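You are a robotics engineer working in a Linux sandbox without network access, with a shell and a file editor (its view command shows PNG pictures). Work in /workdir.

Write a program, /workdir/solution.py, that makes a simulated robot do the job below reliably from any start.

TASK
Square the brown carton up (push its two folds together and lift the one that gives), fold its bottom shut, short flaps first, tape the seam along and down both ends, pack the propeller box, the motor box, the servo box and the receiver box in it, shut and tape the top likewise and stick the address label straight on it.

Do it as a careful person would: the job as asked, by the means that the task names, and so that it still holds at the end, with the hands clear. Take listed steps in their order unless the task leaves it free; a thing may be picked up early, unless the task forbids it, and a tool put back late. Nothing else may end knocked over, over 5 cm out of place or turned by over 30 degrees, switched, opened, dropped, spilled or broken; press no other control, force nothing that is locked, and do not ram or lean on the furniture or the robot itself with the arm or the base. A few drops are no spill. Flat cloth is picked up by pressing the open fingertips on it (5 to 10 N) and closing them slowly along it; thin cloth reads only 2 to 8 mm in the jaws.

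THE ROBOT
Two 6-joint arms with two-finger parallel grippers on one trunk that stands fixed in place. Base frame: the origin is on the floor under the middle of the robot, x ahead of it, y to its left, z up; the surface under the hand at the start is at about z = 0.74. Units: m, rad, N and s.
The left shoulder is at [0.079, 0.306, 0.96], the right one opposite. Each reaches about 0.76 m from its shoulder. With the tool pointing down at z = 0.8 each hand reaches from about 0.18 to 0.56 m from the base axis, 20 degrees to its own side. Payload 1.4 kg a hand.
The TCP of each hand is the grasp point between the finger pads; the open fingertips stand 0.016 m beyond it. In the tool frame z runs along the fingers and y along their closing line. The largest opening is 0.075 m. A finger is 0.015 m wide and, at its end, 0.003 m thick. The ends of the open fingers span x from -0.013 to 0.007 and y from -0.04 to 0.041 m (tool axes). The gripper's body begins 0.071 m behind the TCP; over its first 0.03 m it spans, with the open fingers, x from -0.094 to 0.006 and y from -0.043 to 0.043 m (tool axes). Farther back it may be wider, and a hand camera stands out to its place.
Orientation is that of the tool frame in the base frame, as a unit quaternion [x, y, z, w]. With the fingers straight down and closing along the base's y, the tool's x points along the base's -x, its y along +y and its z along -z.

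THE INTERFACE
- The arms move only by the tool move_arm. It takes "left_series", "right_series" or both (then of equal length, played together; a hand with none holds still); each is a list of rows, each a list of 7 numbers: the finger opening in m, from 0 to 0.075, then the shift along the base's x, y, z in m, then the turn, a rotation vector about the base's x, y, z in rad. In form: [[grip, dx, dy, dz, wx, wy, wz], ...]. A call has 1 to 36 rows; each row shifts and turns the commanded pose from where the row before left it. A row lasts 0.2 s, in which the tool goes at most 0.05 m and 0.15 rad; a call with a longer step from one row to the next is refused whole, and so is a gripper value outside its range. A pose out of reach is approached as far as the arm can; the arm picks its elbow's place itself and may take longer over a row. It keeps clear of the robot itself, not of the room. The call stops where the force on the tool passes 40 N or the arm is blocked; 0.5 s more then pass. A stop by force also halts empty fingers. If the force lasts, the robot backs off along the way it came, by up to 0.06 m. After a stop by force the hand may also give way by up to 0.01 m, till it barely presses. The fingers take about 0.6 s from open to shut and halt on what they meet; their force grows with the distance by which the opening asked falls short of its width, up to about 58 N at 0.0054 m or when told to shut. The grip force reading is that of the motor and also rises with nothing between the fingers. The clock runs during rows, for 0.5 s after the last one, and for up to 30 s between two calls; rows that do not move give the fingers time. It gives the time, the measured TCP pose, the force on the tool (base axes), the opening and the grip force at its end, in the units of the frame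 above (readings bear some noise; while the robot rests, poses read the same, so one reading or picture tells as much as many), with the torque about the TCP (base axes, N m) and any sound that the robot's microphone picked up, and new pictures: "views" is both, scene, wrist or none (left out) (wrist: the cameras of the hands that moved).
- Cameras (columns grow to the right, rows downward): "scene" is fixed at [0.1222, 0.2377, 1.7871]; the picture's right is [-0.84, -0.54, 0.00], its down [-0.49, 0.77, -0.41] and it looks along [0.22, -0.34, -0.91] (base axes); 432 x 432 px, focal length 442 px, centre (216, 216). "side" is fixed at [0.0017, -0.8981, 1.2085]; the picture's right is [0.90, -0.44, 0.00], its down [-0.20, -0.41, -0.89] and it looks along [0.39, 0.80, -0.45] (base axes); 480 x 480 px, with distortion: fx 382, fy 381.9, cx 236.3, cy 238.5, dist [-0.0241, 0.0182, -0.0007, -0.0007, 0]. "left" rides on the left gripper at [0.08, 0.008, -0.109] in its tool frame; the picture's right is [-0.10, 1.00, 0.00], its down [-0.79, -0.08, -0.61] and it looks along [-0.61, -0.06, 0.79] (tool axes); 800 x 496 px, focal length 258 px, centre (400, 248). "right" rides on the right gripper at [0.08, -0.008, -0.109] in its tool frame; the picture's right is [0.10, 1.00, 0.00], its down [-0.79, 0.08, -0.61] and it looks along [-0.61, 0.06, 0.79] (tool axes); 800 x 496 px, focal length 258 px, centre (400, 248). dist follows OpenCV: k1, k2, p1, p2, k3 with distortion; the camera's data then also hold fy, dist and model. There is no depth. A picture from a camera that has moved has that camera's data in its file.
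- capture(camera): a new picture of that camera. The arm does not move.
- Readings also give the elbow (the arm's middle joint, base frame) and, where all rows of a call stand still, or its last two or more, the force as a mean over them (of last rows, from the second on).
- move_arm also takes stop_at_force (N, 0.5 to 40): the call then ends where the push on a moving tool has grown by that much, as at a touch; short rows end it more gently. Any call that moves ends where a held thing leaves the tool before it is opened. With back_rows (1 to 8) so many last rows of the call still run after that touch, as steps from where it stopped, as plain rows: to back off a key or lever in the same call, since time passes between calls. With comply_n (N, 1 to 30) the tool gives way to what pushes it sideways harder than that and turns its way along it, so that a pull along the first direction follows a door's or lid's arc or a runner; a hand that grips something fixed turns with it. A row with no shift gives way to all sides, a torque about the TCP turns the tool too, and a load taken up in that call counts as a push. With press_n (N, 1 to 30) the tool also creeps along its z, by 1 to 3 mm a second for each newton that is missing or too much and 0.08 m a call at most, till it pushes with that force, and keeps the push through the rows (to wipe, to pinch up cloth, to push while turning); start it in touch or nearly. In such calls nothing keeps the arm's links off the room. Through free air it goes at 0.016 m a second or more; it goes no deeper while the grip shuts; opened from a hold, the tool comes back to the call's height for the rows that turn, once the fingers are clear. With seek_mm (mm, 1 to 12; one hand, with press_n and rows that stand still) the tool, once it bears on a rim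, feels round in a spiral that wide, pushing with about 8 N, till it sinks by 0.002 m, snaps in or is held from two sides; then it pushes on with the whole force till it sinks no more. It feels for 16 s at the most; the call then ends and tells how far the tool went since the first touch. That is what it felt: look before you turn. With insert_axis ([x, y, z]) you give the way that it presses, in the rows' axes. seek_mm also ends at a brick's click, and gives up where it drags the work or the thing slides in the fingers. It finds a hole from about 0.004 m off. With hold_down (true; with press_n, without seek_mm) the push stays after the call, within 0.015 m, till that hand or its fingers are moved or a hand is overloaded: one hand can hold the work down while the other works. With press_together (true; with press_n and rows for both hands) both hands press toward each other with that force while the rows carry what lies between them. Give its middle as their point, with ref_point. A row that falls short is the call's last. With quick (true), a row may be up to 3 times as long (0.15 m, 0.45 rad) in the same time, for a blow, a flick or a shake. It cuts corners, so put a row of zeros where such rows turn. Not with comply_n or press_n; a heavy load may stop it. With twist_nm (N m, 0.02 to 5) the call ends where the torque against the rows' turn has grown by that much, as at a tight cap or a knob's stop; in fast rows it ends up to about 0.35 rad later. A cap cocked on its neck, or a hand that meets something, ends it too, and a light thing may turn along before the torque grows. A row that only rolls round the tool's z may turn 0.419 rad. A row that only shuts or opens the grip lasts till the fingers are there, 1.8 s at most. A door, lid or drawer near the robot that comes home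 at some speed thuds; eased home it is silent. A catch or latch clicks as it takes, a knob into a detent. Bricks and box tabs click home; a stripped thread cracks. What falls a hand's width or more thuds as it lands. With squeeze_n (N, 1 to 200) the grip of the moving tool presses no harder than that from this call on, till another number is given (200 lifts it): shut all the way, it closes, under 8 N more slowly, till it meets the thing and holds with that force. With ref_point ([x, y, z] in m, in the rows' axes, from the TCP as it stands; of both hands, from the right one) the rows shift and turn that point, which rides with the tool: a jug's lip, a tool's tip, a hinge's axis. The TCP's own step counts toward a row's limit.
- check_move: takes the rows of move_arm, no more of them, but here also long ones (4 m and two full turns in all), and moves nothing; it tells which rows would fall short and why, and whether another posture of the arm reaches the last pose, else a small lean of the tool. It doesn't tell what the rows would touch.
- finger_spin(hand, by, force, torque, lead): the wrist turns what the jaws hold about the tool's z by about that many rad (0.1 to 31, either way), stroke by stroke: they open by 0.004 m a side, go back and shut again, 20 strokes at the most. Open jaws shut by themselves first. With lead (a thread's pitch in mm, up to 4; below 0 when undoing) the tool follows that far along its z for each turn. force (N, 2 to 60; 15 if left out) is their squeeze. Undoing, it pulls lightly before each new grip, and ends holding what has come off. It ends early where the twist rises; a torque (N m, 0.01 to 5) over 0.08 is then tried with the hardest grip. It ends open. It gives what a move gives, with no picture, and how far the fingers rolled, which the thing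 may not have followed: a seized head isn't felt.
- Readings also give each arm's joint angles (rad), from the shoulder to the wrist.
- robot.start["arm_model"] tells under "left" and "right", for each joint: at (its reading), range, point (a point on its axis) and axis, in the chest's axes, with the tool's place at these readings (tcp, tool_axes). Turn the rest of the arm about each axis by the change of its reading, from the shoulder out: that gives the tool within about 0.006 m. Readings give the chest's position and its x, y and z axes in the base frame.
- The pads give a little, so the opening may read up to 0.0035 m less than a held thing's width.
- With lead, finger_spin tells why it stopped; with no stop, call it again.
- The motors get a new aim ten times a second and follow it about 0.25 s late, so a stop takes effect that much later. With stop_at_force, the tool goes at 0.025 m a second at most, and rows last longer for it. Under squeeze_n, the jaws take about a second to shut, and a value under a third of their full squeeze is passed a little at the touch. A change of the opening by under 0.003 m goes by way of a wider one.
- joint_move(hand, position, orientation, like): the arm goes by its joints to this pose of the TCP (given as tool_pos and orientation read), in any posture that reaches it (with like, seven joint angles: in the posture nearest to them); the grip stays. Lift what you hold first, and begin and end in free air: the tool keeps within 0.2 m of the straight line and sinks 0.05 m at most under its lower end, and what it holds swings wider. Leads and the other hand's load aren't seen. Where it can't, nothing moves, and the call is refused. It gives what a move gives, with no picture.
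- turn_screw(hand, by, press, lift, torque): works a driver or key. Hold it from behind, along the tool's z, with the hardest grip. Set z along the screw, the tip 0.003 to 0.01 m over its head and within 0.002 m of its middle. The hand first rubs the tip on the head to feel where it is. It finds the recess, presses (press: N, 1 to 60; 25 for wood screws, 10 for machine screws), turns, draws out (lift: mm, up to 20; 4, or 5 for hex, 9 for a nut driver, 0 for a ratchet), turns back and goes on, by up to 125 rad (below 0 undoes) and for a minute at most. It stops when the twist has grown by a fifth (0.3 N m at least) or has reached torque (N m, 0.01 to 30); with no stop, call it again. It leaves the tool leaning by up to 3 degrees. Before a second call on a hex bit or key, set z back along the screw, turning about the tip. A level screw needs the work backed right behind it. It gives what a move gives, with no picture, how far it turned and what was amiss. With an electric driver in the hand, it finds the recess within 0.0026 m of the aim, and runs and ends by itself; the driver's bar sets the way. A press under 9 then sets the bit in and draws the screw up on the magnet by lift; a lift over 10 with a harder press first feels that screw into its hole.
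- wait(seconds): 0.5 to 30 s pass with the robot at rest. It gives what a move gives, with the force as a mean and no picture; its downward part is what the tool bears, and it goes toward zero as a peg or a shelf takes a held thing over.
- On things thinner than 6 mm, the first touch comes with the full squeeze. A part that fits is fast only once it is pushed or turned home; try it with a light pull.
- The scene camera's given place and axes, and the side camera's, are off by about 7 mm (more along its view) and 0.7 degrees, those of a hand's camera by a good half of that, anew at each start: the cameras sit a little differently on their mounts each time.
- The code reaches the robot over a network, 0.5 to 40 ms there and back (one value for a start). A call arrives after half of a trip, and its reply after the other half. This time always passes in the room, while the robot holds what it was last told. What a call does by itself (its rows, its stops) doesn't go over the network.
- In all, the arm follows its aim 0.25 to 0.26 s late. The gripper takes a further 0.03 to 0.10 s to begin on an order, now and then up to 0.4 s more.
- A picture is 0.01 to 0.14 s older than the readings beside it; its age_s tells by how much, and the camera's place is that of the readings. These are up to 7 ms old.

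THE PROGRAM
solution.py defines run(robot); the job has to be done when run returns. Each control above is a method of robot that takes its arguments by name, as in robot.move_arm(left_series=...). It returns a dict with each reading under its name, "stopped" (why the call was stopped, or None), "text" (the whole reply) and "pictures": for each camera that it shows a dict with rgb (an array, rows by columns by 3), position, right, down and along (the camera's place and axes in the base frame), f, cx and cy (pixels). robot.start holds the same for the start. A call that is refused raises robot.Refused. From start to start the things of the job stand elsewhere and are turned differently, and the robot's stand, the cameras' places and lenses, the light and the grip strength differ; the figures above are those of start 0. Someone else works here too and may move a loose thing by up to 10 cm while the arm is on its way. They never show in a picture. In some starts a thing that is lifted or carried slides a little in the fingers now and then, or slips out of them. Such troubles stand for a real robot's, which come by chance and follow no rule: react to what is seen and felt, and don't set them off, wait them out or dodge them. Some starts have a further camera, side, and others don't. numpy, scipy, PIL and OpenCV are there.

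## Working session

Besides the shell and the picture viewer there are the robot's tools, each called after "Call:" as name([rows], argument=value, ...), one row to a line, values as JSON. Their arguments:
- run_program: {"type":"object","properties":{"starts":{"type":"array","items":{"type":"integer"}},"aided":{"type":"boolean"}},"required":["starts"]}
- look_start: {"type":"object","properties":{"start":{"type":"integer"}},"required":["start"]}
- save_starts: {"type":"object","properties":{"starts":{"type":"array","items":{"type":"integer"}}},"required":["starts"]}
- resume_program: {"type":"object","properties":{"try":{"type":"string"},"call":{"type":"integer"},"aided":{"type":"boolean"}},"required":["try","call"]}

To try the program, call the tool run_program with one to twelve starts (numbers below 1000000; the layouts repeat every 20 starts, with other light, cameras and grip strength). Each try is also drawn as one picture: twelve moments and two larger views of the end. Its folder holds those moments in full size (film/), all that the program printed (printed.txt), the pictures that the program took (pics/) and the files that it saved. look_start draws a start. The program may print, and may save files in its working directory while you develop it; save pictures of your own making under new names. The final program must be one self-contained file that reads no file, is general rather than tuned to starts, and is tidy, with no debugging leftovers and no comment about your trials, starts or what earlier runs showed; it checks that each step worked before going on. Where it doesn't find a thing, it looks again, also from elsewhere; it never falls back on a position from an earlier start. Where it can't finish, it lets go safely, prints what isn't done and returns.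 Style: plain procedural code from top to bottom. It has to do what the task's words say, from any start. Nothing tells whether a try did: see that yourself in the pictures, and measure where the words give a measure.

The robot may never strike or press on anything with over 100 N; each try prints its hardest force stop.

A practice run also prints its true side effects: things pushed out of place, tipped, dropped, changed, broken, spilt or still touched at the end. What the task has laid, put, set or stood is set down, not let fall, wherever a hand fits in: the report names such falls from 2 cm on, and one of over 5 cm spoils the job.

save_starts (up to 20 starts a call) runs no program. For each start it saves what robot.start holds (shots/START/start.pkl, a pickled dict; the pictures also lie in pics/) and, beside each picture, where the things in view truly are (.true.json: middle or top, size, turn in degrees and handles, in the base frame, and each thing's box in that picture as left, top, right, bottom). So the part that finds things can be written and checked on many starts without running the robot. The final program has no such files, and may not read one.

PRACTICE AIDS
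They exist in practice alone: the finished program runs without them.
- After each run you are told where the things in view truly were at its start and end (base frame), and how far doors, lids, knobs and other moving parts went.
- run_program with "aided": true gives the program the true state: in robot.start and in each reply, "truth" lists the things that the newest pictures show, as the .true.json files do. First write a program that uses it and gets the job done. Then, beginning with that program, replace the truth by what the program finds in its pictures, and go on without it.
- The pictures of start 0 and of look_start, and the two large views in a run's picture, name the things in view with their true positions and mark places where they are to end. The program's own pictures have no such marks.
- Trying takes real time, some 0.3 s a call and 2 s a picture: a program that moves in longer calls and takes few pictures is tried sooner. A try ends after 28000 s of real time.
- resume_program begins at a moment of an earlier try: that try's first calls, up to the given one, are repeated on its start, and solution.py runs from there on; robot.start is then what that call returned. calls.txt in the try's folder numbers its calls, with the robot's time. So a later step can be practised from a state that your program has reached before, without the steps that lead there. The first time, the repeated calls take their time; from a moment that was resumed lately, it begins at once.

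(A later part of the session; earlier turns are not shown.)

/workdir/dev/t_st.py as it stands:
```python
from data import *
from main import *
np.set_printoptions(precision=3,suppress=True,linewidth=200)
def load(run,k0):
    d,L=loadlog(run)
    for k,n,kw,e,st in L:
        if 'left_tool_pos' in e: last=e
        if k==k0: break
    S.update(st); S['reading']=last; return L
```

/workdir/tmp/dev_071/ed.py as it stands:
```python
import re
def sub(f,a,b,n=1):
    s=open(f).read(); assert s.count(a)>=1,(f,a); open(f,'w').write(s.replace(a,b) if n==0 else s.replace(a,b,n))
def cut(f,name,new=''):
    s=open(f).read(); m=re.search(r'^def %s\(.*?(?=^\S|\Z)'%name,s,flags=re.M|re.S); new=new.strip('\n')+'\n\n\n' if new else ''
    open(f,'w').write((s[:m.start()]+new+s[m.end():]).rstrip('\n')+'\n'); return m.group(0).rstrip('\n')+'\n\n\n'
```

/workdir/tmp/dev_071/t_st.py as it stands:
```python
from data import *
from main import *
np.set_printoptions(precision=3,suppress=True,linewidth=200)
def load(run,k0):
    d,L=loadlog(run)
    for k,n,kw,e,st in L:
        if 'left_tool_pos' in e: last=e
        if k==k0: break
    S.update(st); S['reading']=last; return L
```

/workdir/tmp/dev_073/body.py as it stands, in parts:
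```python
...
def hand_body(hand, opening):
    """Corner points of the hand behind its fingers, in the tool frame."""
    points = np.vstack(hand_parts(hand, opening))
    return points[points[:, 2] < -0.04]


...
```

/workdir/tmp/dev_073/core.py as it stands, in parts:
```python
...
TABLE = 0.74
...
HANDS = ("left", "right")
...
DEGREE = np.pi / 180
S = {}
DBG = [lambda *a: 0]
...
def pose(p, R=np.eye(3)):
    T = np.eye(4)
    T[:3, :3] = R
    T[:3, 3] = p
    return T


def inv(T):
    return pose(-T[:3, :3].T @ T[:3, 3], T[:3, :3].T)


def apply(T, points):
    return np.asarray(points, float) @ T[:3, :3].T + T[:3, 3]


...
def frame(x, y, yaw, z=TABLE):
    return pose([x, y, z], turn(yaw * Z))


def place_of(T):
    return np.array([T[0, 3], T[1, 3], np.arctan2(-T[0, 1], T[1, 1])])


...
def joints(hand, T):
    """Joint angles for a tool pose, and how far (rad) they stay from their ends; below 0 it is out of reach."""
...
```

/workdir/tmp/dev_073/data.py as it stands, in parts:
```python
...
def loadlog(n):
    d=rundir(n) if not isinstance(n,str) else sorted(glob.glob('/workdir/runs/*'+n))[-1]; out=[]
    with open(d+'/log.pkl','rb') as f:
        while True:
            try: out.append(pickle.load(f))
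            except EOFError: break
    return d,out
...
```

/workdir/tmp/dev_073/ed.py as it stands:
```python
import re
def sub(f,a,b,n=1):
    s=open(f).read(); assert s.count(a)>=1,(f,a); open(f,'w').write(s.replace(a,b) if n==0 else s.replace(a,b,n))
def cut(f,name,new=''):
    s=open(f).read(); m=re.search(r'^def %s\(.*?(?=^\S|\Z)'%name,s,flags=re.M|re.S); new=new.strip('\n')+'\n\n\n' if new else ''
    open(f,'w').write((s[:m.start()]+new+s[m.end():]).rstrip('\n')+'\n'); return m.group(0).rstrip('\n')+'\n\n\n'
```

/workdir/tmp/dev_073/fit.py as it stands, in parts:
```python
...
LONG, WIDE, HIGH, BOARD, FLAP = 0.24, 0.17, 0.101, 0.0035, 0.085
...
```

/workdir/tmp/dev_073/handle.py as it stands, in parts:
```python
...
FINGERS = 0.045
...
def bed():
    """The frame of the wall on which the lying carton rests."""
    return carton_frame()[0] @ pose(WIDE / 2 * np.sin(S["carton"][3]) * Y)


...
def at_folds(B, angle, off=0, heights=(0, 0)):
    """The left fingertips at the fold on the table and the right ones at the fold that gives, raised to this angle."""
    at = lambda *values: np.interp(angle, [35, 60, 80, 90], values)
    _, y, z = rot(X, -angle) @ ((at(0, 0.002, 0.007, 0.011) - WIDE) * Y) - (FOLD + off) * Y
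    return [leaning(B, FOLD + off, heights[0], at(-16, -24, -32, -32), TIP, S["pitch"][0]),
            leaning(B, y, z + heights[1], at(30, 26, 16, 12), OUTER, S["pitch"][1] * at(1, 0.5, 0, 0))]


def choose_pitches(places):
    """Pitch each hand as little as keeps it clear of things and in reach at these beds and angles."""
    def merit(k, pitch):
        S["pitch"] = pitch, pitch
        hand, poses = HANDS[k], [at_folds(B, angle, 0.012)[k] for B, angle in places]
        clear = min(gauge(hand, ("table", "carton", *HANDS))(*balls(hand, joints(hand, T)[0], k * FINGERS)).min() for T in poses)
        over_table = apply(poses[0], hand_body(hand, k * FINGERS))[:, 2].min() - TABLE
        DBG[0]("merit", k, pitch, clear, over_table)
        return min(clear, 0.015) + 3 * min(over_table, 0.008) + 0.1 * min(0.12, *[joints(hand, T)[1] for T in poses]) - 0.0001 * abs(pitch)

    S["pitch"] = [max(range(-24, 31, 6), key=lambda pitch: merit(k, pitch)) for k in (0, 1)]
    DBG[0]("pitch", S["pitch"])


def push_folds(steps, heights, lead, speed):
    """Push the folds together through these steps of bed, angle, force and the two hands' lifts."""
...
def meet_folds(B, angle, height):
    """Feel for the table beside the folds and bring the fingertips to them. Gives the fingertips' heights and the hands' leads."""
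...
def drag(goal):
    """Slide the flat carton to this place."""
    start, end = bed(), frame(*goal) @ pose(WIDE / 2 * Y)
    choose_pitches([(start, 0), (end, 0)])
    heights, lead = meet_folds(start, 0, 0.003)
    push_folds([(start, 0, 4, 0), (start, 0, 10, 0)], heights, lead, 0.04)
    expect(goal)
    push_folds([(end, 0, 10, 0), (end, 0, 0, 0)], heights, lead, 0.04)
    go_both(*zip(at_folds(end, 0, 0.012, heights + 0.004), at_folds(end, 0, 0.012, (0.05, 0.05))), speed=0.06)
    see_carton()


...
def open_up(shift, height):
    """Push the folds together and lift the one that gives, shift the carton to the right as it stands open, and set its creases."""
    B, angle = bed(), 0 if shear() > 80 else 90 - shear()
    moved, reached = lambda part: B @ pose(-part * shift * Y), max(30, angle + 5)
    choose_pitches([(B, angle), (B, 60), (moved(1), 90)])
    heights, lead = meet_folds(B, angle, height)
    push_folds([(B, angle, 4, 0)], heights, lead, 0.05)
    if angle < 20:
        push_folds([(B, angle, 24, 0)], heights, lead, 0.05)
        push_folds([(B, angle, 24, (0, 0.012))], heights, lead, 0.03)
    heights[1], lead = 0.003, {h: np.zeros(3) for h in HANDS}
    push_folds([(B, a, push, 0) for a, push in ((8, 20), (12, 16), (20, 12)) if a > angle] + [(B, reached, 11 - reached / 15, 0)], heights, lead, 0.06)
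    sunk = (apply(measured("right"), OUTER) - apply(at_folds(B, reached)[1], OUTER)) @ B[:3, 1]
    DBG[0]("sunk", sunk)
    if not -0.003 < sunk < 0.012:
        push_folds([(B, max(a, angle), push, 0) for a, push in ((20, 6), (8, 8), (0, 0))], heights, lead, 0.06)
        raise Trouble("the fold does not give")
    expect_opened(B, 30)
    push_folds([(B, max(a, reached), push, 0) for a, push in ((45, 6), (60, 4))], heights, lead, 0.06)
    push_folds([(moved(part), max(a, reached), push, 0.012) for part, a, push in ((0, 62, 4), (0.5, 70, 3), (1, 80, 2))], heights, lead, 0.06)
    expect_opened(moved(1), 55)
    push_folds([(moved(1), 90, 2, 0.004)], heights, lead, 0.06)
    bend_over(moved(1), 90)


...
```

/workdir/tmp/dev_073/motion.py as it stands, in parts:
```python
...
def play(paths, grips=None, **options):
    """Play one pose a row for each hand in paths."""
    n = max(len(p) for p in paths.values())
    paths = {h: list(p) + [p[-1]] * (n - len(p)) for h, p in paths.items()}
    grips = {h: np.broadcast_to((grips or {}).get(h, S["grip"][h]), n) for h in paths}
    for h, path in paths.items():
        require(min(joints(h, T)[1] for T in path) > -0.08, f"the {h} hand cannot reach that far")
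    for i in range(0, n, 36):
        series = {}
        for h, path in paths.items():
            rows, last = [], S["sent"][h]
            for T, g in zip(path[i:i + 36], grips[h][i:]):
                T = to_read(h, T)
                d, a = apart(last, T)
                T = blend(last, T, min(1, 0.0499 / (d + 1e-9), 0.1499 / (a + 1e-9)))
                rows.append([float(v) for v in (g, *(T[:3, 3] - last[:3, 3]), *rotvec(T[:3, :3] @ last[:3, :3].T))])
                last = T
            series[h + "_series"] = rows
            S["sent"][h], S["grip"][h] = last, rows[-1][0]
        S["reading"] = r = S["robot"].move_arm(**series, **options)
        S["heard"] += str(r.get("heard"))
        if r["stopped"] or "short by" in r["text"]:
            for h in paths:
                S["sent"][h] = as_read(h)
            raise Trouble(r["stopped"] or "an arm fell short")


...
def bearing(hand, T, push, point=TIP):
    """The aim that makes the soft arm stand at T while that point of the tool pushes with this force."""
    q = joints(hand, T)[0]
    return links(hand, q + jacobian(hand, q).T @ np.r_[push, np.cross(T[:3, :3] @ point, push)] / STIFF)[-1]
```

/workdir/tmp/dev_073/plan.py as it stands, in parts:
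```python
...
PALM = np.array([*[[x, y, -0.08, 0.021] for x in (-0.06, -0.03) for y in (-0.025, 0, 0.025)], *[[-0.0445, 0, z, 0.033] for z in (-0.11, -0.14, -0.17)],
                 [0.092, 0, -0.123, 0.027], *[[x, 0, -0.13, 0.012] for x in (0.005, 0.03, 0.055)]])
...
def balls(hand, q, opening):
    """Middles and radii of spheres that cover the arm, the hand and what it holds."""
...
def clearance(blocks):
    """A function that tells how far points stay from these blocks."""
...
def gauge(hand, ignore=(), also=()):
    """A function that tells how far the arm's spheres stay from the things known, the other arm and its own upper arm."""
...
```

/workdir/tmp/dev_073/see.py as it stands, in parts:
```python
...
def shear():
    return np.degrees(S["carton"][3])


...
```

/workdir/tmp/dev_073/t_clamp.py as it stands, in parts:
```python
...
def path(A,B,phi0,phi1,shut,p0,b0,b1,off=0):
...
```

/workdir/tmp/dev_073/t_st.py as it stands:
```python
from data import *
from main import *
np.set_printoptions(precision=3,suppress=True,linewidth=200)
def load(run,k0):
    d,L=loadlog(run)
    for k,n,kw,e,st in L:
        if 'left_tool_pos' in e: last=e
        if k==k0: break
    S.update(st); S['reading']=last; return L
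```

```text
truly, at the start (base frame, m): brown carton middle [0.401, -0.138, 0.742], turned -103.0 degrees; propeller box middle [0.577, -0.265, 0.757], turned -105.0 degrees; brown carton inside top [0.357, -0.129, 0.828], turned -103.0 degrees; motor box middle [0.481, 0.195, 0.76], turned -136.0 degrees; servo box middle [0.335, 0.225, 0.758], turned 80.0 degrees; receiver box middle [0.393, 0.063, 0.753], turned -6.0 degrees; address label middle [0.581, 0.093, 0.815], turned -103.0 degrees; red tape gun middle [0.34, -0.561, 0.769], turned -3.0 degrees; brown carton right bottom flap middle [0.268, -0.319, 0.745], turned to -0.0 degrees (shut 90.0, open 0.0); brown carton right wall middle [0.356, -0.339, 0.745], turned to 2.0 degrees (shut 90.0, open 0.0); brown carton back bottom flap middle [0.272, -0.284, 0.752], turned to 0.0 degrees (shut 90.0, open 0.0); brown carton back wall middle [0.364, -0.304, 0.752], turned to 178.0 degrees (shut 90.0, open 0.0); brown carton right top flap middle [0.444, -0.358, 0.745], turned to -0.0 degrees (shut 90.0, open 0.0); brown carton back top flap middle [0.455, -0.325, 0.752], turned to 0.0 degrees (shut 90.0, open 0.0); brown carton front bottom flap middle [0.309, -0.118, 0.742], turned to 0.0 degrees (shut 90.0, open 0.0)
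truly, at the end (base frame, m): brown carton middle [0.487, -0.139, 0.792], turned -60.0 degrees; address label middle [0.45, -0.164, 0.845], turned -150.0 degrees; red tape gun middle [0.292, -0.601, 0.769], turned -1.0 degrees; brown carton back wall middle [0.339, -0.23, 0.792], turned to 92.0 degrees (shut 90.0, open 0.0); brown carton right top flap middle [0.451, -0.254, 0.839], turned to 90.0 degrees (shut 90.0, open 0.0); brown carton back top flap middle [0.377, -0.209, 0.843], turned to 89.9 degrees (shut 90.0, open 0.0); brown carton right wall middle [0.473, -0.291, 0.792], turned to 88.0 degrees (shut 90.0, open 0.0); brown carton back bottom flap middle [0.377, -0.209, 0.742], turned to 90.0 degrees (shut 90.0, open 0.0); brown carton front top flap middle [0.45, -0.161, 0.843], turned to 90.2 degrees (shut 90.0, open 0.0); brown carton left top flap middle [0.376, -0.116, 0.839], turned to 90.0 degrees (shut 90.0, open 0.0)
truly, parts that move: brown carton right bottom flap turns from 90 (shut) to 0 (open) degrees: -0 at the start, -1.3 to 149.8 on the way, 89.8 at the end; brown carton right wall turns from 90 (shut) to 0 (open) degrees: 2 at the start, 2 to 135 on the way, 88 at the end; brown carton back bottom flap turns from 90 (shut) to 0 (open) degrees: 0 at the start, -0.9 to 90.3 on the way, 90 at the end; brown carton back wall turns from 90 (shut) to 0 (open) degrees: 178 at the start, 45 to 178 on the way, 92 at the end; brown carton right top flap turns from 90 (shut) to 0 (open) degrees: -0 at the start, -0 to 129.5 on the way, 90 at the end; brown carton back top flap turns from 90 (shut) to 0 (open) degrees: 0 at the start, 0 to 90.3 on the way, 89.9 at the end; brown carton front bottom flap turns from 90 (shut) to 0 (open) degrees: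 0 at the start, -1.5 to 90.3 on the way, 90 at the end; brown carton left bottom flap turns from 90 (shut) to 0 (open) degrees: 0 at the start, -21.5 to 149.8 on the way, 89.8 at the end
call 663 trouble: no whole strip covers the seam and both ends @ tape
end: call 813 t 1522.5 wall 2267 mid 0.413 -0.184 0.052 yaw -60 tilt 90 BT=90 FT=90 LT=90 LW=88 RT=90

start 98: the program ran to its end; ended at 1191 s after 712 calls; force stops 0; side effects: none; picture: runs/073_start98/film.png
truly, at the start (base frame, m): brown carton middle [0.31, -0.116, 0.742], turned -85.0 degrees; propeller box middle [0.51, -0.138, 0.757], turned -84.0 degrees; brown carton inside top [0.265, -0.12, 0.828], turned -85.0 degrees; motor box middle [0.274, 0.072, 0.76], turned 132.0 degrees; servo box middle [0.419, 0.217, 0.758], turned -99.0 degrees; receiver box middle [0.382, 0.086, 0.753], turned -18.0 degrees; address label middle [0.535, 0.111, 0.815], turned -130.0 degrees; brown carton back wall middle [0.325, -0.286, 0.752], turned to 178.0 degrees (shut 90.0, open 0.0); brown carton back top flap middle [0.418, -0.277, 0.752], turned to 0.0 degrees (shut 90.0, open 0.0); brown carton back bottom flap middle [0.231, -0.294, 0.752], turned to 0.0 degrees (shut 90.0, open 0.0); brown carton left wall middle [0.306, -0.081, 0.749], turned to 2.0 degrees (shut 90.0, open 0.0); brown carton left top flap middle [0.396, -0.073, 0.749], turned to 0.0 degrees (shut 90.0, open 0.0); brown carton front top flap middle [0.403, -0.108, 0.742], turned to 0.0 degrees (shut 90.0, open 0.0); brown carton front bottom flap middle [0.216, -0.125, 0.742], turned to 0.0 degrees (shut 90.0, open 0.0); brown carton left bottom flap middle [0.217, -0.089, 0.749], turned to 0.0 degrees (shut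 90.0, open 0.0); label feeder middle [0.554, 0.094, 0.777], turned -130.0 degrees
truly, at the end (base frame, m): brown carton middle [0.399, -0.128, 0.792], turned -50.0 degrees; propeller box middle [0.356, -0.146, 0.764], turned -48.0 degrees; brown carton inside top [0.333, -0.184, 0.748], turned -50.0 degrees; motor box middle [0.312, -0.195, 0.764], turned 128.0 degrees; servo box middle [0.312, -0.193, 0.802], turned 129.0 degrees; receiver box middle [0.364, -0.154, 0.794], turned -51.0 degrees; address label middle [0.535, 0.111, 0.815], turned -130.0 degrees; red tape gun middle [0.291, -0.561, 0.769], turned 0.0 degrees; brown carton back top flap middle [0.27, -0.243, 0.887], turned to 0.9 degrees (shut 90.0, open 0.0); brown carton right top flap middle [0.384, -0.247, 0.847], turned to 80.2 degrees (shut 90.0, open 0.0); brown carton back wall middle [0.269, -0.243, 0.793], turned to 91.8 degrees (shut 90.0, open 0.0); brown carton right wall middle [0.412, -0.279, 0.793], turned to 88.2 degrees (shut 90.0, open 0.0); brown carton right bottom flap middle [0.384, -0.247, 0.746], turned to 89.7 degrees (shut 90.0, open 0.0); brown carton back bottom flap middle [0.302, -0.216, 0.742], turned to 89.7 degrees (shut 90.0, open 0.0); brown carton front top flap middle [0.386, -0.139, 0.882], turned to 24.3 degrees (shut 90.0, open 0.0); brown carton left top flap middle [0.285, -0.124, 0.841], turned to 87.8 degrees (shut 90.0, open 0.0)
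truly, parts that move: brown carton back wall turns from 90 (shut) to 0 (open) degrees: 178 at the start, 45 to 178 on the way, 91.8 at the end; brown carton back top flap turns from 90 (shut) to 0 (open) degrees: 0 at the start, -2 to 1.6 on the way, 0.9 at the end; brown carton back bottom flap turns from 90 (shut) to 0 (open) degrees: 0 at the start, -0.7 to 90.3 on the way, 89.7 at the end; brown carton left wall turns from 90 (shut) to 0 (open) degrees: 2 at the start, 2 to 135 on the way, 88.2 at the end; brown carton left top flap turns from 90 (shut) to 0 (open) degrees: 0 at the start, 0 to 95.3 on the way, 87.8 at the end; brown carton front top flap turns from 90 (shut) to 0 (open) degrees: 0 at the start, -1.5 to 63.9 on the way, 24.3 at the end; brown carton front bottom flap turns from 90 (shut) to 0 (open) degrees: 0 at the start, -1.5 to 90.3 on the way, 89.8 at the end; brown carton left bottom flap turns from 90 (shut) to 0 (open) degrees: 0 at the start, -21 to 149.1 on the way, 89.7 at the end
call 662 trouble: the long flaps do not lie over the short ones @ long_flaps
call 681 trouble: the left hand finds no free way @ travel<hover<clamp_and_carry
call 700 trouble: the left hand finds no free way @ travel<hover<clamp_and_carry
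NOT DONE 9 fold the top's long flaps
end: call 712 t 1191.0 wall 1412 mid 0.334 -0.185 0.052 yaw -50 tilt 90 BB=90 FB=90 FT=24 LT=88 RB=90 RT=80

start 99: the program ran to its end; ended at 1342 s after 720 calls; force stops 0; side effects: none; picture: runs/073_start99/film.png
truly, at the start (base frame, m): brown carton middle [0.401, -0.138, 0.742], turned -103.0 degrees; propeller box middle [0.577, -0.265, 0.757], turned -105.0 degrees; brown carton inside top [0.357, -0.129, 0.828], turned -103.0 degrees; motor box middle [0.328, 0.049, 0.76], turned -144.0 degrees; servo box middle [0.328, 0.205, 0.758], turned -128.0 degrees; receiver box middle [0.494, 0.19, 0.753], turned 86.0 degrees; address label middle [0.581, 0.093, 0.815], turned -103.0 degrees; brown carton front bottom flap middle [0.309, -0.118, 0.742], turned to 0.0 degrees (shut 90.0, open 0.0); brown carton left bottom flap middle [0.321, -0.084, 0.749], turned to 0.0 degrees (shut 90.0, open 0.0); brown carton back bottom flap middle [0.272, -0.284, 0.752], turned to 0.0 degrees (shut 90.0, open 0.0); brown carton left wall middle [0.409, -0.104, 0.749], turned to 2.0 degrees (shut 90.0, open 0.0); brown carton back wall middle [0.364, -0.304, 0.752], turned to 178.0 degrees (shut 90.0, open 0.0); brown carton left top flap middle [0.496, -0.124, 0.749], turned to 0.0 degrees (shut 90.0, open 0.0); brown carton front top flap middle [0.493, -0.159, 0.742], turned to 0.0 degrees (shut 90.0, open 0.0); label feeder middle [0.607, 0.087, 0.777], turned -103.0 degrees; brown carton back top flap middle [0.455, -0.325, 0.752], turned to 0.0 degrees (shut 90.0, open 0.0)
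truly, at the end (base frame, m): brown carton middle [0.471, -0.129, 0.792], turned -60.0 degrees; address label middle [0.432, -0.151, 0.845], turned -151.0 degrees; red tape gun middle [0.285, -0.598, 0.769], turned -1.0 degrees; brown carton right top flap middle [0.436, -0.244, 0.839], turned to 90.0 degrees (shut 90.0, open 0.0); brown carton back wall middle [0.324, -0.222, 0.792], turned to 92.3 degrees (shut 90.0, open 0.0); brown carton back top flap middle [0.362, -0.2, 0.843], turned to 89.8 degrees (shut 90.0, open 0.0); brown carton right wall middle [0.459, -0.281, 0.792], turned to 87.7 degrees (shut 90.0, open 0.0); brown carton back bottom flap middle [0.362, -0.2, 0.742], turned to 90.0 degrees (shut 90.0, open 0.0); brown carton front top flap middle [0.434, -0.151, 0.843], turned to 90.3 degrees (shut 90.0, open 0.0); brown carton left top flap middle [0.359, -0.107, 0.839], turned to 90.0 degrees (shut 90.0, open 0.0)
truly, parts that move: brown carton front bottom flap turns from 90 (shut) to 0 (open) degrees: 0 at the start, -1 to 90.3 on the way, 90 at the end; brown carton left bottom flap turns from 90 (shut) to 0 (open) degrees: 0 at the start, -22.1 to 150.2 on the way, 89.8 at the end; brown carton back bottom flap turns from 90 (shut) to 0 (open) degrees: 0 at the start, -0.1 to 90.3 on the way, 90 at the end; brown carton left wall turns from 90 (shut) to 0 (open) degrees: 2 at the start, 2 to 135 on the way, 87.7 at the end; brown carton back wall turns from 90 (shut) to 0 (open) degrees: 178 at the start, 45 to 178 on the way, 92.3 at the end; brown carton left top flap turns from 90 (shut) to 0 (open) degrees: 0 at the start, 0 to 93 on the way, 90 at the end; brown carton front top flap turns from 90 (shut) to 0 (open) degrees: 0 at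 the start, -1.5 to 90.3 on the way, 90.3 at the end; brown carton back top flap turns from 90 (shut) to 0 (open) degrees: 0 at the start, -0.8 to 90.3 on the way, 89.8 at the end
end: call 720 t 1340.6 wall 1726 mid 0.397 -0.175 0.052 yaw -60 tilt 90 BB=90 BT=90 FB=90 FT=90 LT=90 LW=88 RT=90
```

```bash
cd /workdir/dev; ./G 073_start80 112 133 | cut -c1-190; ./G 073_start80 186 202 | cut -c1-190; ./G 073_start80 256 271 | cut -c1-190; grep -h "short by" -r ../runs/073_start80/calls.txt | head -3; python3 - <<'EOF'
from data import *
d,L=loadlog('073_start80')
for k,n,kw,e,st in L:
    if 'short by' in e.get('text',''): print(k,e['text'][:500].replace('\n',' | '), e['left_joint angles'], e['right_joint angles'])
EOF
```

```text
#112 t=196 travel<hover L e=-1,1,2 a=0 F=-0,0,1 g=3.8 
#113 t=197 settle<hover L e=-1,2,1 a=1 F=-4,2,0 g=0.0 
#114 t=199 travel<hover R e=0,-2,-0 a=1 F=0,0,2 g=47.1 
#115 t=201 settle<hover R e=1,-2,-1 a=1 F=-0,1,0 g=47.0 
  > bare 0
#117 t=203 sink<meet_folds L e=0,0,3 a=0 F=-0,-0,1 g=0.0 R e=1,-1,0 a=1 F=-0,0,2 g=45.4 
#118 t=204 sink<meet_folds L e=0,1,4 a=0 F=-1,0,2 g=0.0 R e=0,-0,1 a=1 F=-2,1,6 g=45.3 
#119 t=204 sink<meet_folds L e=-1,1,3 a=0 F=-3,2,1 g=0.0 R e=0,-1,4 a=1 F=-3,-1,14 g=44.9 
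#120 t=205 sink<meet_folds L e=-0,1,3 a=0 F=-0,1,2 g=0.0 R e=0,-0,4 a=1 F=-4,-2,14 g=44.9 
#121 t=206 sink<meet_folds L e=-2,0,6 a=0 F=1,-0,6 g=0.0 R e=0,-0,4 a=1 F=-4,-2,14 g=44.9 
#122 t=206 sink<meet_folds L e=-2,-0,8 a=1 F=-2,5,10 g=0.0 R e=0,-1,4 a=1 F=-4,-0,13 g=44.9 
#123 t=207 sink<meet_folds L e=-2,-0,10 a=1 F=-1,5,12 g=0.0 R e=0,-1,4 a=1 F=-4,-2,12 g=44.9 
  > table [-0.002  0.005]
#124 t=208 sink<meet_folds L e=-2,-1,-1 a=1 F=4,-2,-2 g=0.0 R e=2,-1,-1 a=0 F=1,-2,-2 g=45.6 
#125 t=209 sink<meet_folds L e=1,-2,3 a=1 F=-3,3,1 g=0.0 R e=1,0,-1 a=1 F=1,-2,-2 g=45.6 
#126 t=210 settle<meet_folds L e=-1,-1,2 a=0 F=4,-2,4 g=0.0 R e=1,1,-1 a=0 F=-0,-0,-1 g=45.6 
#127 t=211 settle<meet_folds L e=-0,-1,2 a=1 F=-3,3,-0 g=0.0 R e=2,-0,-1 a=0 F=1,-1,-2 g=45.6 
#128 t=211 settle<meet_folds R e=2,-1,-1 a=0 F=1,-2,-1 g=45.6 
#129 t=213 push_folds<drag L e=-1,30,-8 a=7 F=6,7,6 g=0.0 R e=6,-35,-16 a=11 F=-2,-10,-2 g=45.9  !["row 7 (row 7: the arm would meet the robot's body; short by 0.006 m and 0.035 rad)"]
Trouble: an arm fell short
  > TROUBLE an arm fell short @ play<go_both<push_folds<drag<square_up<attempt
  > show trouble mid 0.333 -0.268 0.007 yaw -103 tilt 0 LW=2
#132 t=214 withdraw<back_off L e=-0,-0,-0 a=0 F=6,7,4 g=0.0 
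#133 t=215 withdraw<back_off L e=0,-2,1 a=0 F=1,12,4 g=13.9 
  > bare 0
#187 t=292 sink<meet_folds L e=-2,1,1 a=1 F=1,0,1 g=0.6 R e=-1,3,3 a=1 F=-1,2,0 g=45.0 
#188 t=293 settle<meet_folds L e=-2,1,1 a=1 F=-2,2,2 g=0.6 R e=0,3,2 a=1 F=-1,2,1 g=45.0 
#189 t=294 sink<meet_folds L e=-2,0,1 a=1 F=0,-0,2 g=0.6 R e=0,3,5 a=1 F=-2,-0,8 g=44.4 
#190 t=295 sink<meet_folds L e=-1,1,2 a=1 F=0,-0,1 g=0.6 R e=1,5,7 a=2 F=-4,-3,14 g=44.2 
#191 t=295 sink<meet_folds L e=-1,1,4 a=1 F=-3,4,9 g=0.6 R e=1,4,7 a=2 F=-4,-2,14 g=44.2 
#192 t=296 sink<meet_folds L e=-2,0,6 a=1 F=-3,5,12 g=0.6 R e=1,4,7 a=2 F=-4,-2,13 g=44.2 
  > table [0.    0.005]
#193 t=297 sink<meet_folds L e=-2,-1,-3 a=1 F=0,1,-1 g=0.6 R e=2,1,-0 a=1 F=1,-1,-2 g=44.6 
#194 t=298 sink<meet_folds L e=0,-2,2 a=1 F=-2,4,1 g=0.6 R e=-1,3,1 a=1 F=1,-3,-1 g=44.6 
#195 t=299 settle<meet_folds L e=1,-2,0 a=1 F=2,-2,2 g=0.6 R e=-0,3,-0 a=1 F=0,-2,-2 g=44.6 
#196 t=300 settle<meet_folds L e=1,-3,-0 a=1 F=2,-3,1 g=0.6 R e=1,2,0 a=1 F=1,-1,-2 g=44.6 
#197 t=300 settle<meet_folds L e=1,-3,-1 a=1 F=4,-4,-0 g=0.6 R e=1,2,0 a=1 F=1,-2,-2 g=44.6 
#198 t=301 push_folds<open_up L e=-0,13,-4 a=3 F=-2,8,0 g=0.5 R e=2,-12,-4 a=4 F=-0,-6,-1 g=44.9 
#199 t=303 push_folds<open_up L e=-2,82,-49 a=22 F=2,12,-2 g=0.0 R e=19,-82,-37 a=28 F=-2,-13,-2 g=45.5  !["row 5 (row 5: the arm would meet the robot's body; short by 0.007 m and 0.035 rad)
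Trouble: an arm fell short
  > TROUBLE an arm fell short @ play<go_both<push_folds<open_up<square_up<attempt
  > show trouble mid 0.360 -0.271 0.007 yaw -99 tilt 0 LW=2
#202 t=304 withdraw<back_off L e=0,0,0 a=0 F=2,12,-0 g=0.0 
#256 t=381 sink<meet_folds L e=-3,2,1 a=1 F=-0,-0,2 g=0.0 R e=-2,-1,2 a=1 F=-0,1,1 g=44.5 
#257 t=382 sink<meet_folds L e=-2,2,2 a=1 F=-1,1,4 g=0.0 R e=-1,-1,2 a=1 F=-1,-1,3 g=44.5 
#258 t=383 sink<meet_folds L e=-3,2,4 a=1 F=-6,5,13 g=0.0 R e=-1,-1,5 a=0 F=-1,-1,10 g=44.5 
#259 t=384 sink<meet_folds L e=-3,2,4 a=1 F=-5,6,13 g=0.0 R e=-1,-1,7 a=0 F=1,-3,15 g=44.8 
  > table [0.001 0.001]
#260 t=385 sink<meet_folds L e=-1,1,-2 a=1 F=2,-1,-2 g=0.0 R e=-0,-1,-3 a=0 F=0,0,-2 g=44.6 
#261 t=386 sink<meet_folds L e=1,0,3 a=1 F=-2,3,0 g=0.0 R e=-3,0,-1 a=1 F=2,-2,-2 g=44.6 
#262 t=386 settle<meet_folds L e=-0,2,1 a=1 F=1,-1,1 g=0.0 R e=-3,0,-2 a=0 F=-0,0,-2 g=44.6 
#263 t=387 settle<meet_folds L e=-1,2,-1 a=1 F=-1,2,2 g=0.0 R e=-1,-1,-3 a=0 F=2,-1,-2 g=44.6 
#264 t=388 settle<meet_folds L e=-1,1,-0 a=1 F=-1,1,-0 g=0.0 R e=-0,-1,-3 a=0 F=2,-2,-2 g=44.6 
#265 t=389 push_folds<open_up L e=1,12,-3 a=3 F=-2,6,2 g=0.0 R e=-0,-10,-6 a=3 F=1,-6,-0 g=45.1 
#266 t=391 push_folds<open_up L e=1,76,-47 a=21 F=0,27,-1 g=0.0 R e=0,-53,-39 a=19 F=-5,-23,4 g=46.3 
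#267 t=392 push_folds<open_up L e=1,76,-47 a=21 F=2,25,0 g=0.0 R e=-3,-50,-37 a=18 F=-1,-24,4 g=46.2 
#268 t=394 push_folds<open_up L e=-1,20,-11 a=5 F=0,4,-2 g=0.0 R e=-1,-11,-9 a=4 F=-1,-4,-1 g=44.9 
  > sunk 0.0176
#269 t=397 push_folds<open_up L e=1,-5,2 a=2 F=2,-2,1 g=0.0 R e=-1,5,4 a=2 F=-0,1,1 g=45.3 
Trouble: the fold does not give
  > TROUBLE the fold does not give @ open_up<square_up<attempt
  > show trouble mid 0.360 -0.252 0.014 yaw -98 tilt 0 LW=7
129 t: 213.2 | left_tool_pos: [0.3749, -0.0787, 0.7604] | left_orientation: [0.125, 0.981, -0.148, 0.021] | left_force: [6.1, 6.9, 5.5] | left_moment: [0.16, 0.0, -0.05] | left_finger_gap: 0.0 | left_grip_force: 32.5 | left_joint angles: [0.761, 1.028, 0.0, 1.196, 0.703, 1.358, 0.531] | left_elbow: [0.2375, 0.1291, 1.0948] | right_tool_pos: [0.2712, -0.4558, 0.7669] | right_orientation: [0.14, 0.94, 0.215, 0.223] | right_force: [-1.7, -10.3, -1.5] | right_moment: [-0.12, 0.04, -0.04] | right_finger_gap: 0.0459 | right_grip_for [0.761, 1.028, 0.0, 1.196, 0.703, 1.358, 0.531] [-0.932, 0.457, 0.0, 2.304, 0.365, 0.942, -0.63]
199 t: 303.2 | left_tool_pos: [0.3814, -0.0781, 0.7674] | left_orientation: [0.071, 0.968, -0.161, 0.176] | left_force: [1.5, 12.2, -1.9] | left_moment: [0.13, -0.05, -0.05] | left_finger_gap: 0.0 | left_grip_force: 0.1 | left_joint angles: [0.812, 0.803, 0.0, 1.632, 0.227, 1.569, 0.665] | left_elbow: [0.2057, 0.149, 1.1448] | right_tool_pos: [0.3089, -0.4621, 0.7722] | right_orientation: [0.126, 0.933, 0.214, 0.261] | right_force: [-2.0, -12.8, -1.6] | right_moment: [-0.24, -0.01, 0.01] | right_finger_gap: 0.0455 | right_grip [0.812, 0.803, 0.0, 1.632, 0.227, 1.569, 0.665] [-0.873, 0.482, 0.0, 2.25, 0.29, 0.89, -0.56]
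310 t: 446.5 | left_tool_pos: [0.3773, -0.0669, 0.7683] | left_orientation: [0.055, 0.968, -0.167, 0.18] | left_force: [1.9, 12.0, -2.6] | left_moment: [0.17, -0.02, 0.0] | left_finger_gap: 0.0 | left_grip_force: 0.1 | left_joint angles: [0.799, 0.757, 0.0, 1.721, 0.166, 1.567, 0.686] | left_elbow: [0.2001, 0.1555, 1.1532] | right_tool_pos: [0.3146, -0.4407, 0.7751] | right_orientation: [0.111, 0.942, 0.242, 0.206] | right_force: [-0.6, -13.1, -0.3] | right_moment: [-0.05, -0.05, -0.07] | right_finger_gap: 0.0461 | right_grip_ [0.799, 0.757, 0.0, 1.721, 0.166, 1.567, 0.686] [-0.791, 0.513, 0.0, 2.173, 0.429, 0.925, -0.546]
316 t: 450.9 | left_tool_pos: [0.3726, -0.0546, 0.8234] | left_orientation: [0.053, 0.969, -0.157, 0.185] | left_force: [2.6, 13.0, -5.1] | left_moment: [0.13, -0.1, 0.0] | left_finger_gap: 0.0137 | left_grip_force: 0.1 | left_joint angles: [0.796, 0.604, 0.0, 1.726, 0.321, 1.59, 0.684] | left_elbow: [0.1798, 0.1785, 1.1742] | right_tool_pos: [0.3128, -0.437, 0.7774] | right_orientation: [0.119, 0.939, 0.251, 0.203] | right_force: [-2.8, -13.8, 0.2] | right_moment: [0.78, -0.11, 0.21] | right_finger_gap: 0.0474 | right_grip_fo [0.796, 0.604, 0.0, 1.726, 0.321, 1.59, 0.684] [-0.792, 0.51, 0.0, 2.175, 0.447, 0.913, -0.538]
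```

```bash
cd /workdir/dev; ./G 073_start80 | grep -E "pitch|move|carton|sunk|table" | cut -c1-150; cat > t_1.py <<'EOF'
from t_st import *
d,L=loadlog('073_start80')
for k,n,kw,e,st in L:
    if k in(129,199,266,267,310,316,349,350,351):
        S.update(st); S['reading']=e
        for h in HANDS:
            q,r=joints(h,S['sent'][h]); P,R=balls(h,q,e[h+'_finger_gap']); d=clearance(S['world']['stand'])(P)-R
            print(k,h,'short' if 'short by' in e['text'] else '',round(d[:-2].min(),3),d[:-2].argmin(),len(d),P[d[:-2].argmin()],q)
EOF
python3 t_1.py; cat body.py | head -40
```

```text
52== MARK 1 square the carton up: call 52 t=100 wall 189 cpu 31
52  > move propeller box right (0, 0, 0) [ 0.5   -0.5    1.047] (0, 0, 0)
72  > move motor box left (90, 0, 0) [0.28  0.06  0.524] (180, 0, 0)
91  > move receiver box right (0, 0, 0) [ 0.2  -0.52 -0.  ] (0, 0, 0)
111  > pitch [0, 24]
123  > table [-0.002  0.005]
148  > carton 0.330 -0.270 yaw -17.4 sh 87 up [-2 -1  0  0] lo [-1  0  0  0] L share 0.95 | TRUE mid 0.329 -0.268 0.007 yaw -108 tilt 0 LW=2
148  > pitch [6, 12]
162  > table [-0.001  0.003]
177  > carton 0.360 -0.275 yaw -9.2 sh 87 up [ 0 -1  0  1] lo [-1 -1  1  0] L share 0.97 | TRUE mid 0.361 -0.273 0.007 yaw -99 tilt 0 LW=2
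177  > pitch [18, 30]
192  > table [0.    0.005]
218  > carton 0.356 -0.245 yaw -18.4 sh 85 up [-1 -1  1  1] lo [-1 -1  1  0] L share 0.94 | TRUE mid 0.356 -0.245 0.008 yaw -108 tilt 0 LW=3
218  > pitch [24, -6]
229  > table [0.001 0.002]
244  > carton 0.361 -0.246 yaw -8.1 sh 84 up [-1  0  3  0] lo [-1 -1  0  0] L share 0.95 | TRUE mid 0.361 -0.246 0.012 yaw -98 tilt 0 LW=6
244  > pitch [24, 0]
259  > table [0.001 0.001]
268  > sunk 0.0176
288  > carton 0.360 -0.258 yaw -7.7 sh 82 up [-2  0  4  0] lo [-1  0  1  0] L share 0.93 | TRUE mid 0.360 -0.258 0.014 yaw -97 tilt 0 LW=6
288  > pitch [18, 24]
303  > table [-0.     0.004]
327  > carton 0.369 -0.223 yaw -12.9 sh 82 up [-2 -1 11 -1] lo [-1 -1  1  0] L share 0.93 | TRUE mid 0.368 -0.223 0.014 yaw -103 tilt 0 LW=7
327  > pitch [24, 0]
342  > table [0.    0.001]
351  > sunk 0.0162
129 left short 0.102 33 48 [ 0.286 -0.037  0.871] [-0.772  1.034  1.185  0.616 -0.303 -0.576]
129 right short -0.031 33 48 [ 0.128 -0.436  0.849] [-0.926  0.457  2.313  0.492  0.72  -0.582]
199 left short 0.076 33 48 [ 0.261 -0.078  0.868] [-0.84   0.799  1.602 -0.039 -0.229 -0.777]
199 right short -0.022 33 48 [ 0.15  -0.405  0.867] [-0.848  0.5    2.276  0.586  0.908 -0.448]
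266 left  0.065 33 48 [ 0.25  -0.061  0.859] [-0.833  0.696  1.823 -0.234 -0.162 -0.787]
266 right  0.055 33 48 [ 0.22  -0.438  0.915] [-0.607  0.744  1.794  1.107  0.689 -0.487]
267 left  0.065 33 48 [ 0.25  -0.061  0.859] [-0.833  0.696  1.823 -0.234 -0.162 -0.787]
267 right  0.063 33 48 [ 0.221 -0.438  0.927] [-0.607  0.715  1.786  1.143  0.689 -0.487]
310 left short 0.072 33 48 [ 0.257 -0.067  0.867] [-0.825  0.757  1.691 -0.093 -0.221 -0.789]
310 right short -0.01 33 48 [ 0.162 -0.407  0.879] [-0.767  0.526  2.203  0.685  0.858 -0.453]
316 left short 0.068 33 48 [ 0.244 -0.012  0.902] [-0.797  0.598  1.723  0.325 -0.004 -0.684]
316 right short -0.0 33 48 [ 0.177 -0.459  0.845] [-0.792  0.509  2.174  0.449  0.657 -0.537]
349 left  0.087 33 48 [ 0.272 -0.019  0.851] [-0.748  0.717  1.803 -0.155 -0.269 -0.637]
349 right  0.044 33 48 [ 0.212 -0.409  0.907] [-0.581  0.665  1.948  0.925  0.729 -0.367]
350 left  0.087 33 48 [ 0.272 -0.019  0.851] [-0.748  0.717  1.803 -0.155 -0.269 -0.637]
350 right  0.052 33 48 [ 0.213 -0.409  0.919] [-0.581  0.634  1.94   0.964  0.729 -0.367]
351 left  0.089 33 48 [0.274 0.01  0.834] [-0.719  0.718  1.825 -0.024 -0.105 -0.568]
351 right  0.092 33 48 [ 0.217 -0.415  0.965] [-0.544  0.442  1.907  1.022  0.572 -0.365]
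from cam import *


def cuboid(lo, hi):
    return np.array([[x, y, z] for x in (lo[0], hi[0]) for y in (lo[1], hi[1]) for z in (lo[2], hi[2])], float)


def barrel(a, b, radius, n=8):
    R = aim(np.subtract(b, a), [0.31, 0.52, 0.79])
    ring = radius * np.array([np.cos(t) * R[:, 0] + np.sin(t) * R[:, 1] for t in np.arange(n) * 2 * np.pi / n])
    return np.vstack([ring + a, ring + b])


def hand_parts(hand, opening):
    """Convex pieces of a hand, as corner points in the tool frame."""
    parts = []
    for s in (-1, 1):
        g = opening / 2
        parts.append(np.array([[x, s * (g + y), z] for x, y, z in (
            (0.006, 0, 0.016), (-0.011, 0, 0.016), (0.006, 0.003, 0.016), (-0.011, 0.003, 0.016), (0.006, 0.008, -0.008),
            (0.006, 0, -0.06), (0.006, 0.022, -0.06), (-0.05, 0, -0.045), (-0.05, 0.022, -0.06), (-0.05, 0, -0.06))]))
        parts.append(cuboid((-0.094, s * (g - 0.015), -0.067), (0.006, s * (g + 0.022), -0.056)))
    parts.append(cuboid((-0.078, -0.043, -0.093), (-0.011, 0.043, -0.064)))
    parts.append(barrel((-0.0445, 0, -0.09), (-0.0445, 0, -0.2), 0.031))
    y = 0.008 if hand == "left" else -0.008
    parts.append(barrel((0.083, y, -0.112), (0.1, y, -0.134), 0.018))
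    parts.append(barrel((0.09, y, -0.125), (-0.02, 0, -0.14), 0.006, 4))
    return parts


def hand_body(hand, opening):
    """Corner points of the hand behind its fingers, in the tool frame."""
    points = np.vstack(hand_parts(hand, opening))
    return points[points[:, 2] < -0.04]


def arm_parts(hand, T, opening):
    """Convex pieces of a whole arm in the base frame, for this tool pose."""
    q = joints(hand, T)[0]
    shoulder, elbow, first, second, _ = links(hand, q)
```

```bash
cd /workdir/dev; cat > /tmp/e1.py <<'EOF'
import sys; sys.path.insert(0,'/workdir/dev')
from ed import *
cut('handle.py','choose_pitches','''def choose_pitches(places, push):
    """Pitch each hand as little as keeps it in reach and clear of things at these beds and angles, and its aim off the stand as it pushes."""
    def merit(k, pitch):
        S["pitch"] = pitch, pitch
        hand, poses = HANDS[k], [at_folds(B, angle, 0.012)[k] for B, angle in places]
        clear = min(gauge(hand, ("table", "carton", *HANDS))(*balls(hand, joints(hand, T)[0], k * FINGERS)).min() for T in poses)
        over_table = apply(poses[0], hand_body(hand, k * FINGERS))[:, 2].min() - TABLE
        pushing = bearing(hand, poses[0], (2 * k - 1) * push * places[0][0][:3, 1])
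        off_stand = (clearance(S["world"]["stand"])(apply(pushing, PALM[:, :3])) - PALM[:, 3]).min()
        DBG[0]("merit", k, pitch, clear, over_table, off_stand)
        reach = min(joints(hand, T)[1] for T in poses)
        return min(clear, 0.015) + 3 * min(over_table, 0.008) + 2 * min(off_stand, 0.015) + 0.1 * min(reach, 0.12) - 0.0001 * abs(pitch)

    S["pitch"] = [max(range(-24, 31, 6), key=lambda pitch: merit(k, pitch)) for k in (0, 1)]
    DBG[0]("pitch", S["pitch"])
''')
sub('handle.py','choose_pitches([(start, 0), (end, 0)])','choose_pitches([(start, 0), (end, 0)], 10)')
sub('handle.py','(moved(1), 90)])','(moved(1), 90)], 24)')
sub('handle.py','''    heights, lead = meet_folds(B, angle, height)
    push_folds([(B, angle, 4''','''    heights, lead = meet_folds(B, angle, height + WIDE * np.sin(max(0, 86 - shear()) * DEGREE))
    push_folds([(B, angle, 4''')
EOF
python3 /tmp/e1.py; cat > t_1.py <<'EOF'
from t_st import *
DBG[0]=lambda *a: print(*[np.round(v,3) if not isinstance(v,str) else v for v in a]) if a[0]!='merit' or a[1]==1 else 0
load('073_start80',112)
print({k:place_of(v[0]) for k,v in S['things'].items()}, S['places'])
choose_pitches([(bed(),0),(frame(*S['places']['opened'])@pose(WIDE/2*Y),0)],10)
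load('073_start80',178); B=bed()
shift=np.clip(-apply(inv(bed()), frame(*S["places"]["lying"])[:3, 3])[1], 0, 0.17)
choose_pitches([(B,0),(B,60),(B@pose(-shift*Y),90)],24)
for p in (-12,0,12,24):
    S['pitch']=p,p
    for b,a in [(B,0),(B,60),(B@pose(-shift*Y),90)]:
        T=at_folds(b,a,0.012)[1]; q,r=joints('right',T); P,R=balls('right',q,FINGERS)
        print(p,a,round(r,2),{n:(float(round((clearance(bl)(P)-R).min(),3)),int((clearance(bl)(P)-R).argmin())) for n,bl in S['world'].items() if n in('gun','stand','propeller box','receiver box')})
EOF
python3 t_1.py
```

```text
{'gun': array([ 0.293, -0.614, -0.049]), 'propeller box': array([ 0.5  , -0.502,  1.045]), 'motor box': array([0.277, 0.058, 0.513]), 'servo box': array([ 0.359,  0.136, -1.618]), 'receiver box': array([ 0.196, -0.523,  0.003]), 'label': array([ 0.532,  0.042, -0.216])} {'opened': array([ 0.355, -0.272, -0.14 ]), 'lying': array([ 0.36 , -0.237, -0.14 ]), 'work': array([ 0.39 , -0.155,  0.559]), 'stood': array([ 0.39 , -0.155,  0.052]), 'tipped': array([ 0.39, -0.18,  0.14])}
merit 1 -24 -0.006 0.014 0.098
merit 1 -18 -0.008 0.024 0.082
merit 1 -12 -0.006 0.034 0.066
merit 1 -6 -0.006 0.043 0.049
merit 1 0 -0.006 0.051 0.033
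merit 1 6 -0.001 0.05 0.017
merit 1 12 0.002 0.048 0.004
merit 1 18 0.004 0.046 -0.008
merit 1 24 0.005 0.043 -0.019
merit 1 30 0.001 0.039 -0.03
pitch [0 6]
merit 1 -24 -0.006 0.014 0.132
merit 1 -18 -0.004 0.024 0.114
merit 1 -12 -0.002 0.034 0.096
merit 1 -6 -0.002 0.043 0.078
merit 1 0 -0.004 0.051 0.059
merit 1 6 -0.002 0.05 0.04
merit 1 12 0.001 0.048 0.02
merit 1 18 0.002 0.046 0.002
merit 1 24 0.003 0.043 -0.015
merit 1 30 0.004 0.039 -0.029
pitch [18 12]
-12 0 0.29 {'stand': (0.102, 47), 'gun': (-0.002, 24), 'propeller box': (0.024, 19), 'receiver box': (0.086, 12)}
-12 60 0.21 {'stand': (0.133, 47), 'gun': (0.158, 13), 'propeller box': (0.171, 19), 'receiver box': (0.179, 12)}
-12 90 0.41 {'stand': (0.141, 47), 'gun': (0.202, 13), 'propeller box': (0.208, 19), 'receiver box': (0.213, 12)}
0 0 0.55 {'stand': (0.081, 33), 'gun': (-0.004, 20), 'propeller box': (0.044, 19), 'receiver box': (0.079, 33)}
0 60 0.32 {'stand': (0.137, 47), 'gun': (0.158, 13), 'propeller box': (0.18, 19), 'receiver box': (0.179, 12)}
0 90 0.41 {'stand': (0.141, 47), 'gun': (0.202, 13), 'propeller box': (0.208, 19), 'receiver box': (0.213, 12)}
12 0 0.81 {'stand': (0.054, 33), 'gun': (0.001, 21), 'propeller box': (0.067, 19), 'receiver box': (0.059, 33)}
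12 60 0.44 {'stand': (0.137, 33), 'gun': (0.159, 13), 'propeller box': (0.19, 19), 'receiver box': (0.179, 12)}
12 90 0.41 {'stand': (0.141, 47), 'gun': (0.202, 13), 'propeller box': (0.208, 19), 'receiver box': (0.213, 12)}
24 0 0.79 {'stand': (0.03, 33), 'gun': (0.003, 22), 'propeller box': (0.091, 19), 'receiver box': (0.036, 33)}
24 60 0.56 {'stand': (0.122, 33), 'gun': (0.159, 13), 'propeller box': (0.198, 12), 'receiver box': (0.178, 12)}
24 90 0.41 {'stand': (0.141, 47), 'gun': (0.202, 13), 'propeller box': (0.208, 19), 'receiver box': (0.213, 12)}
```

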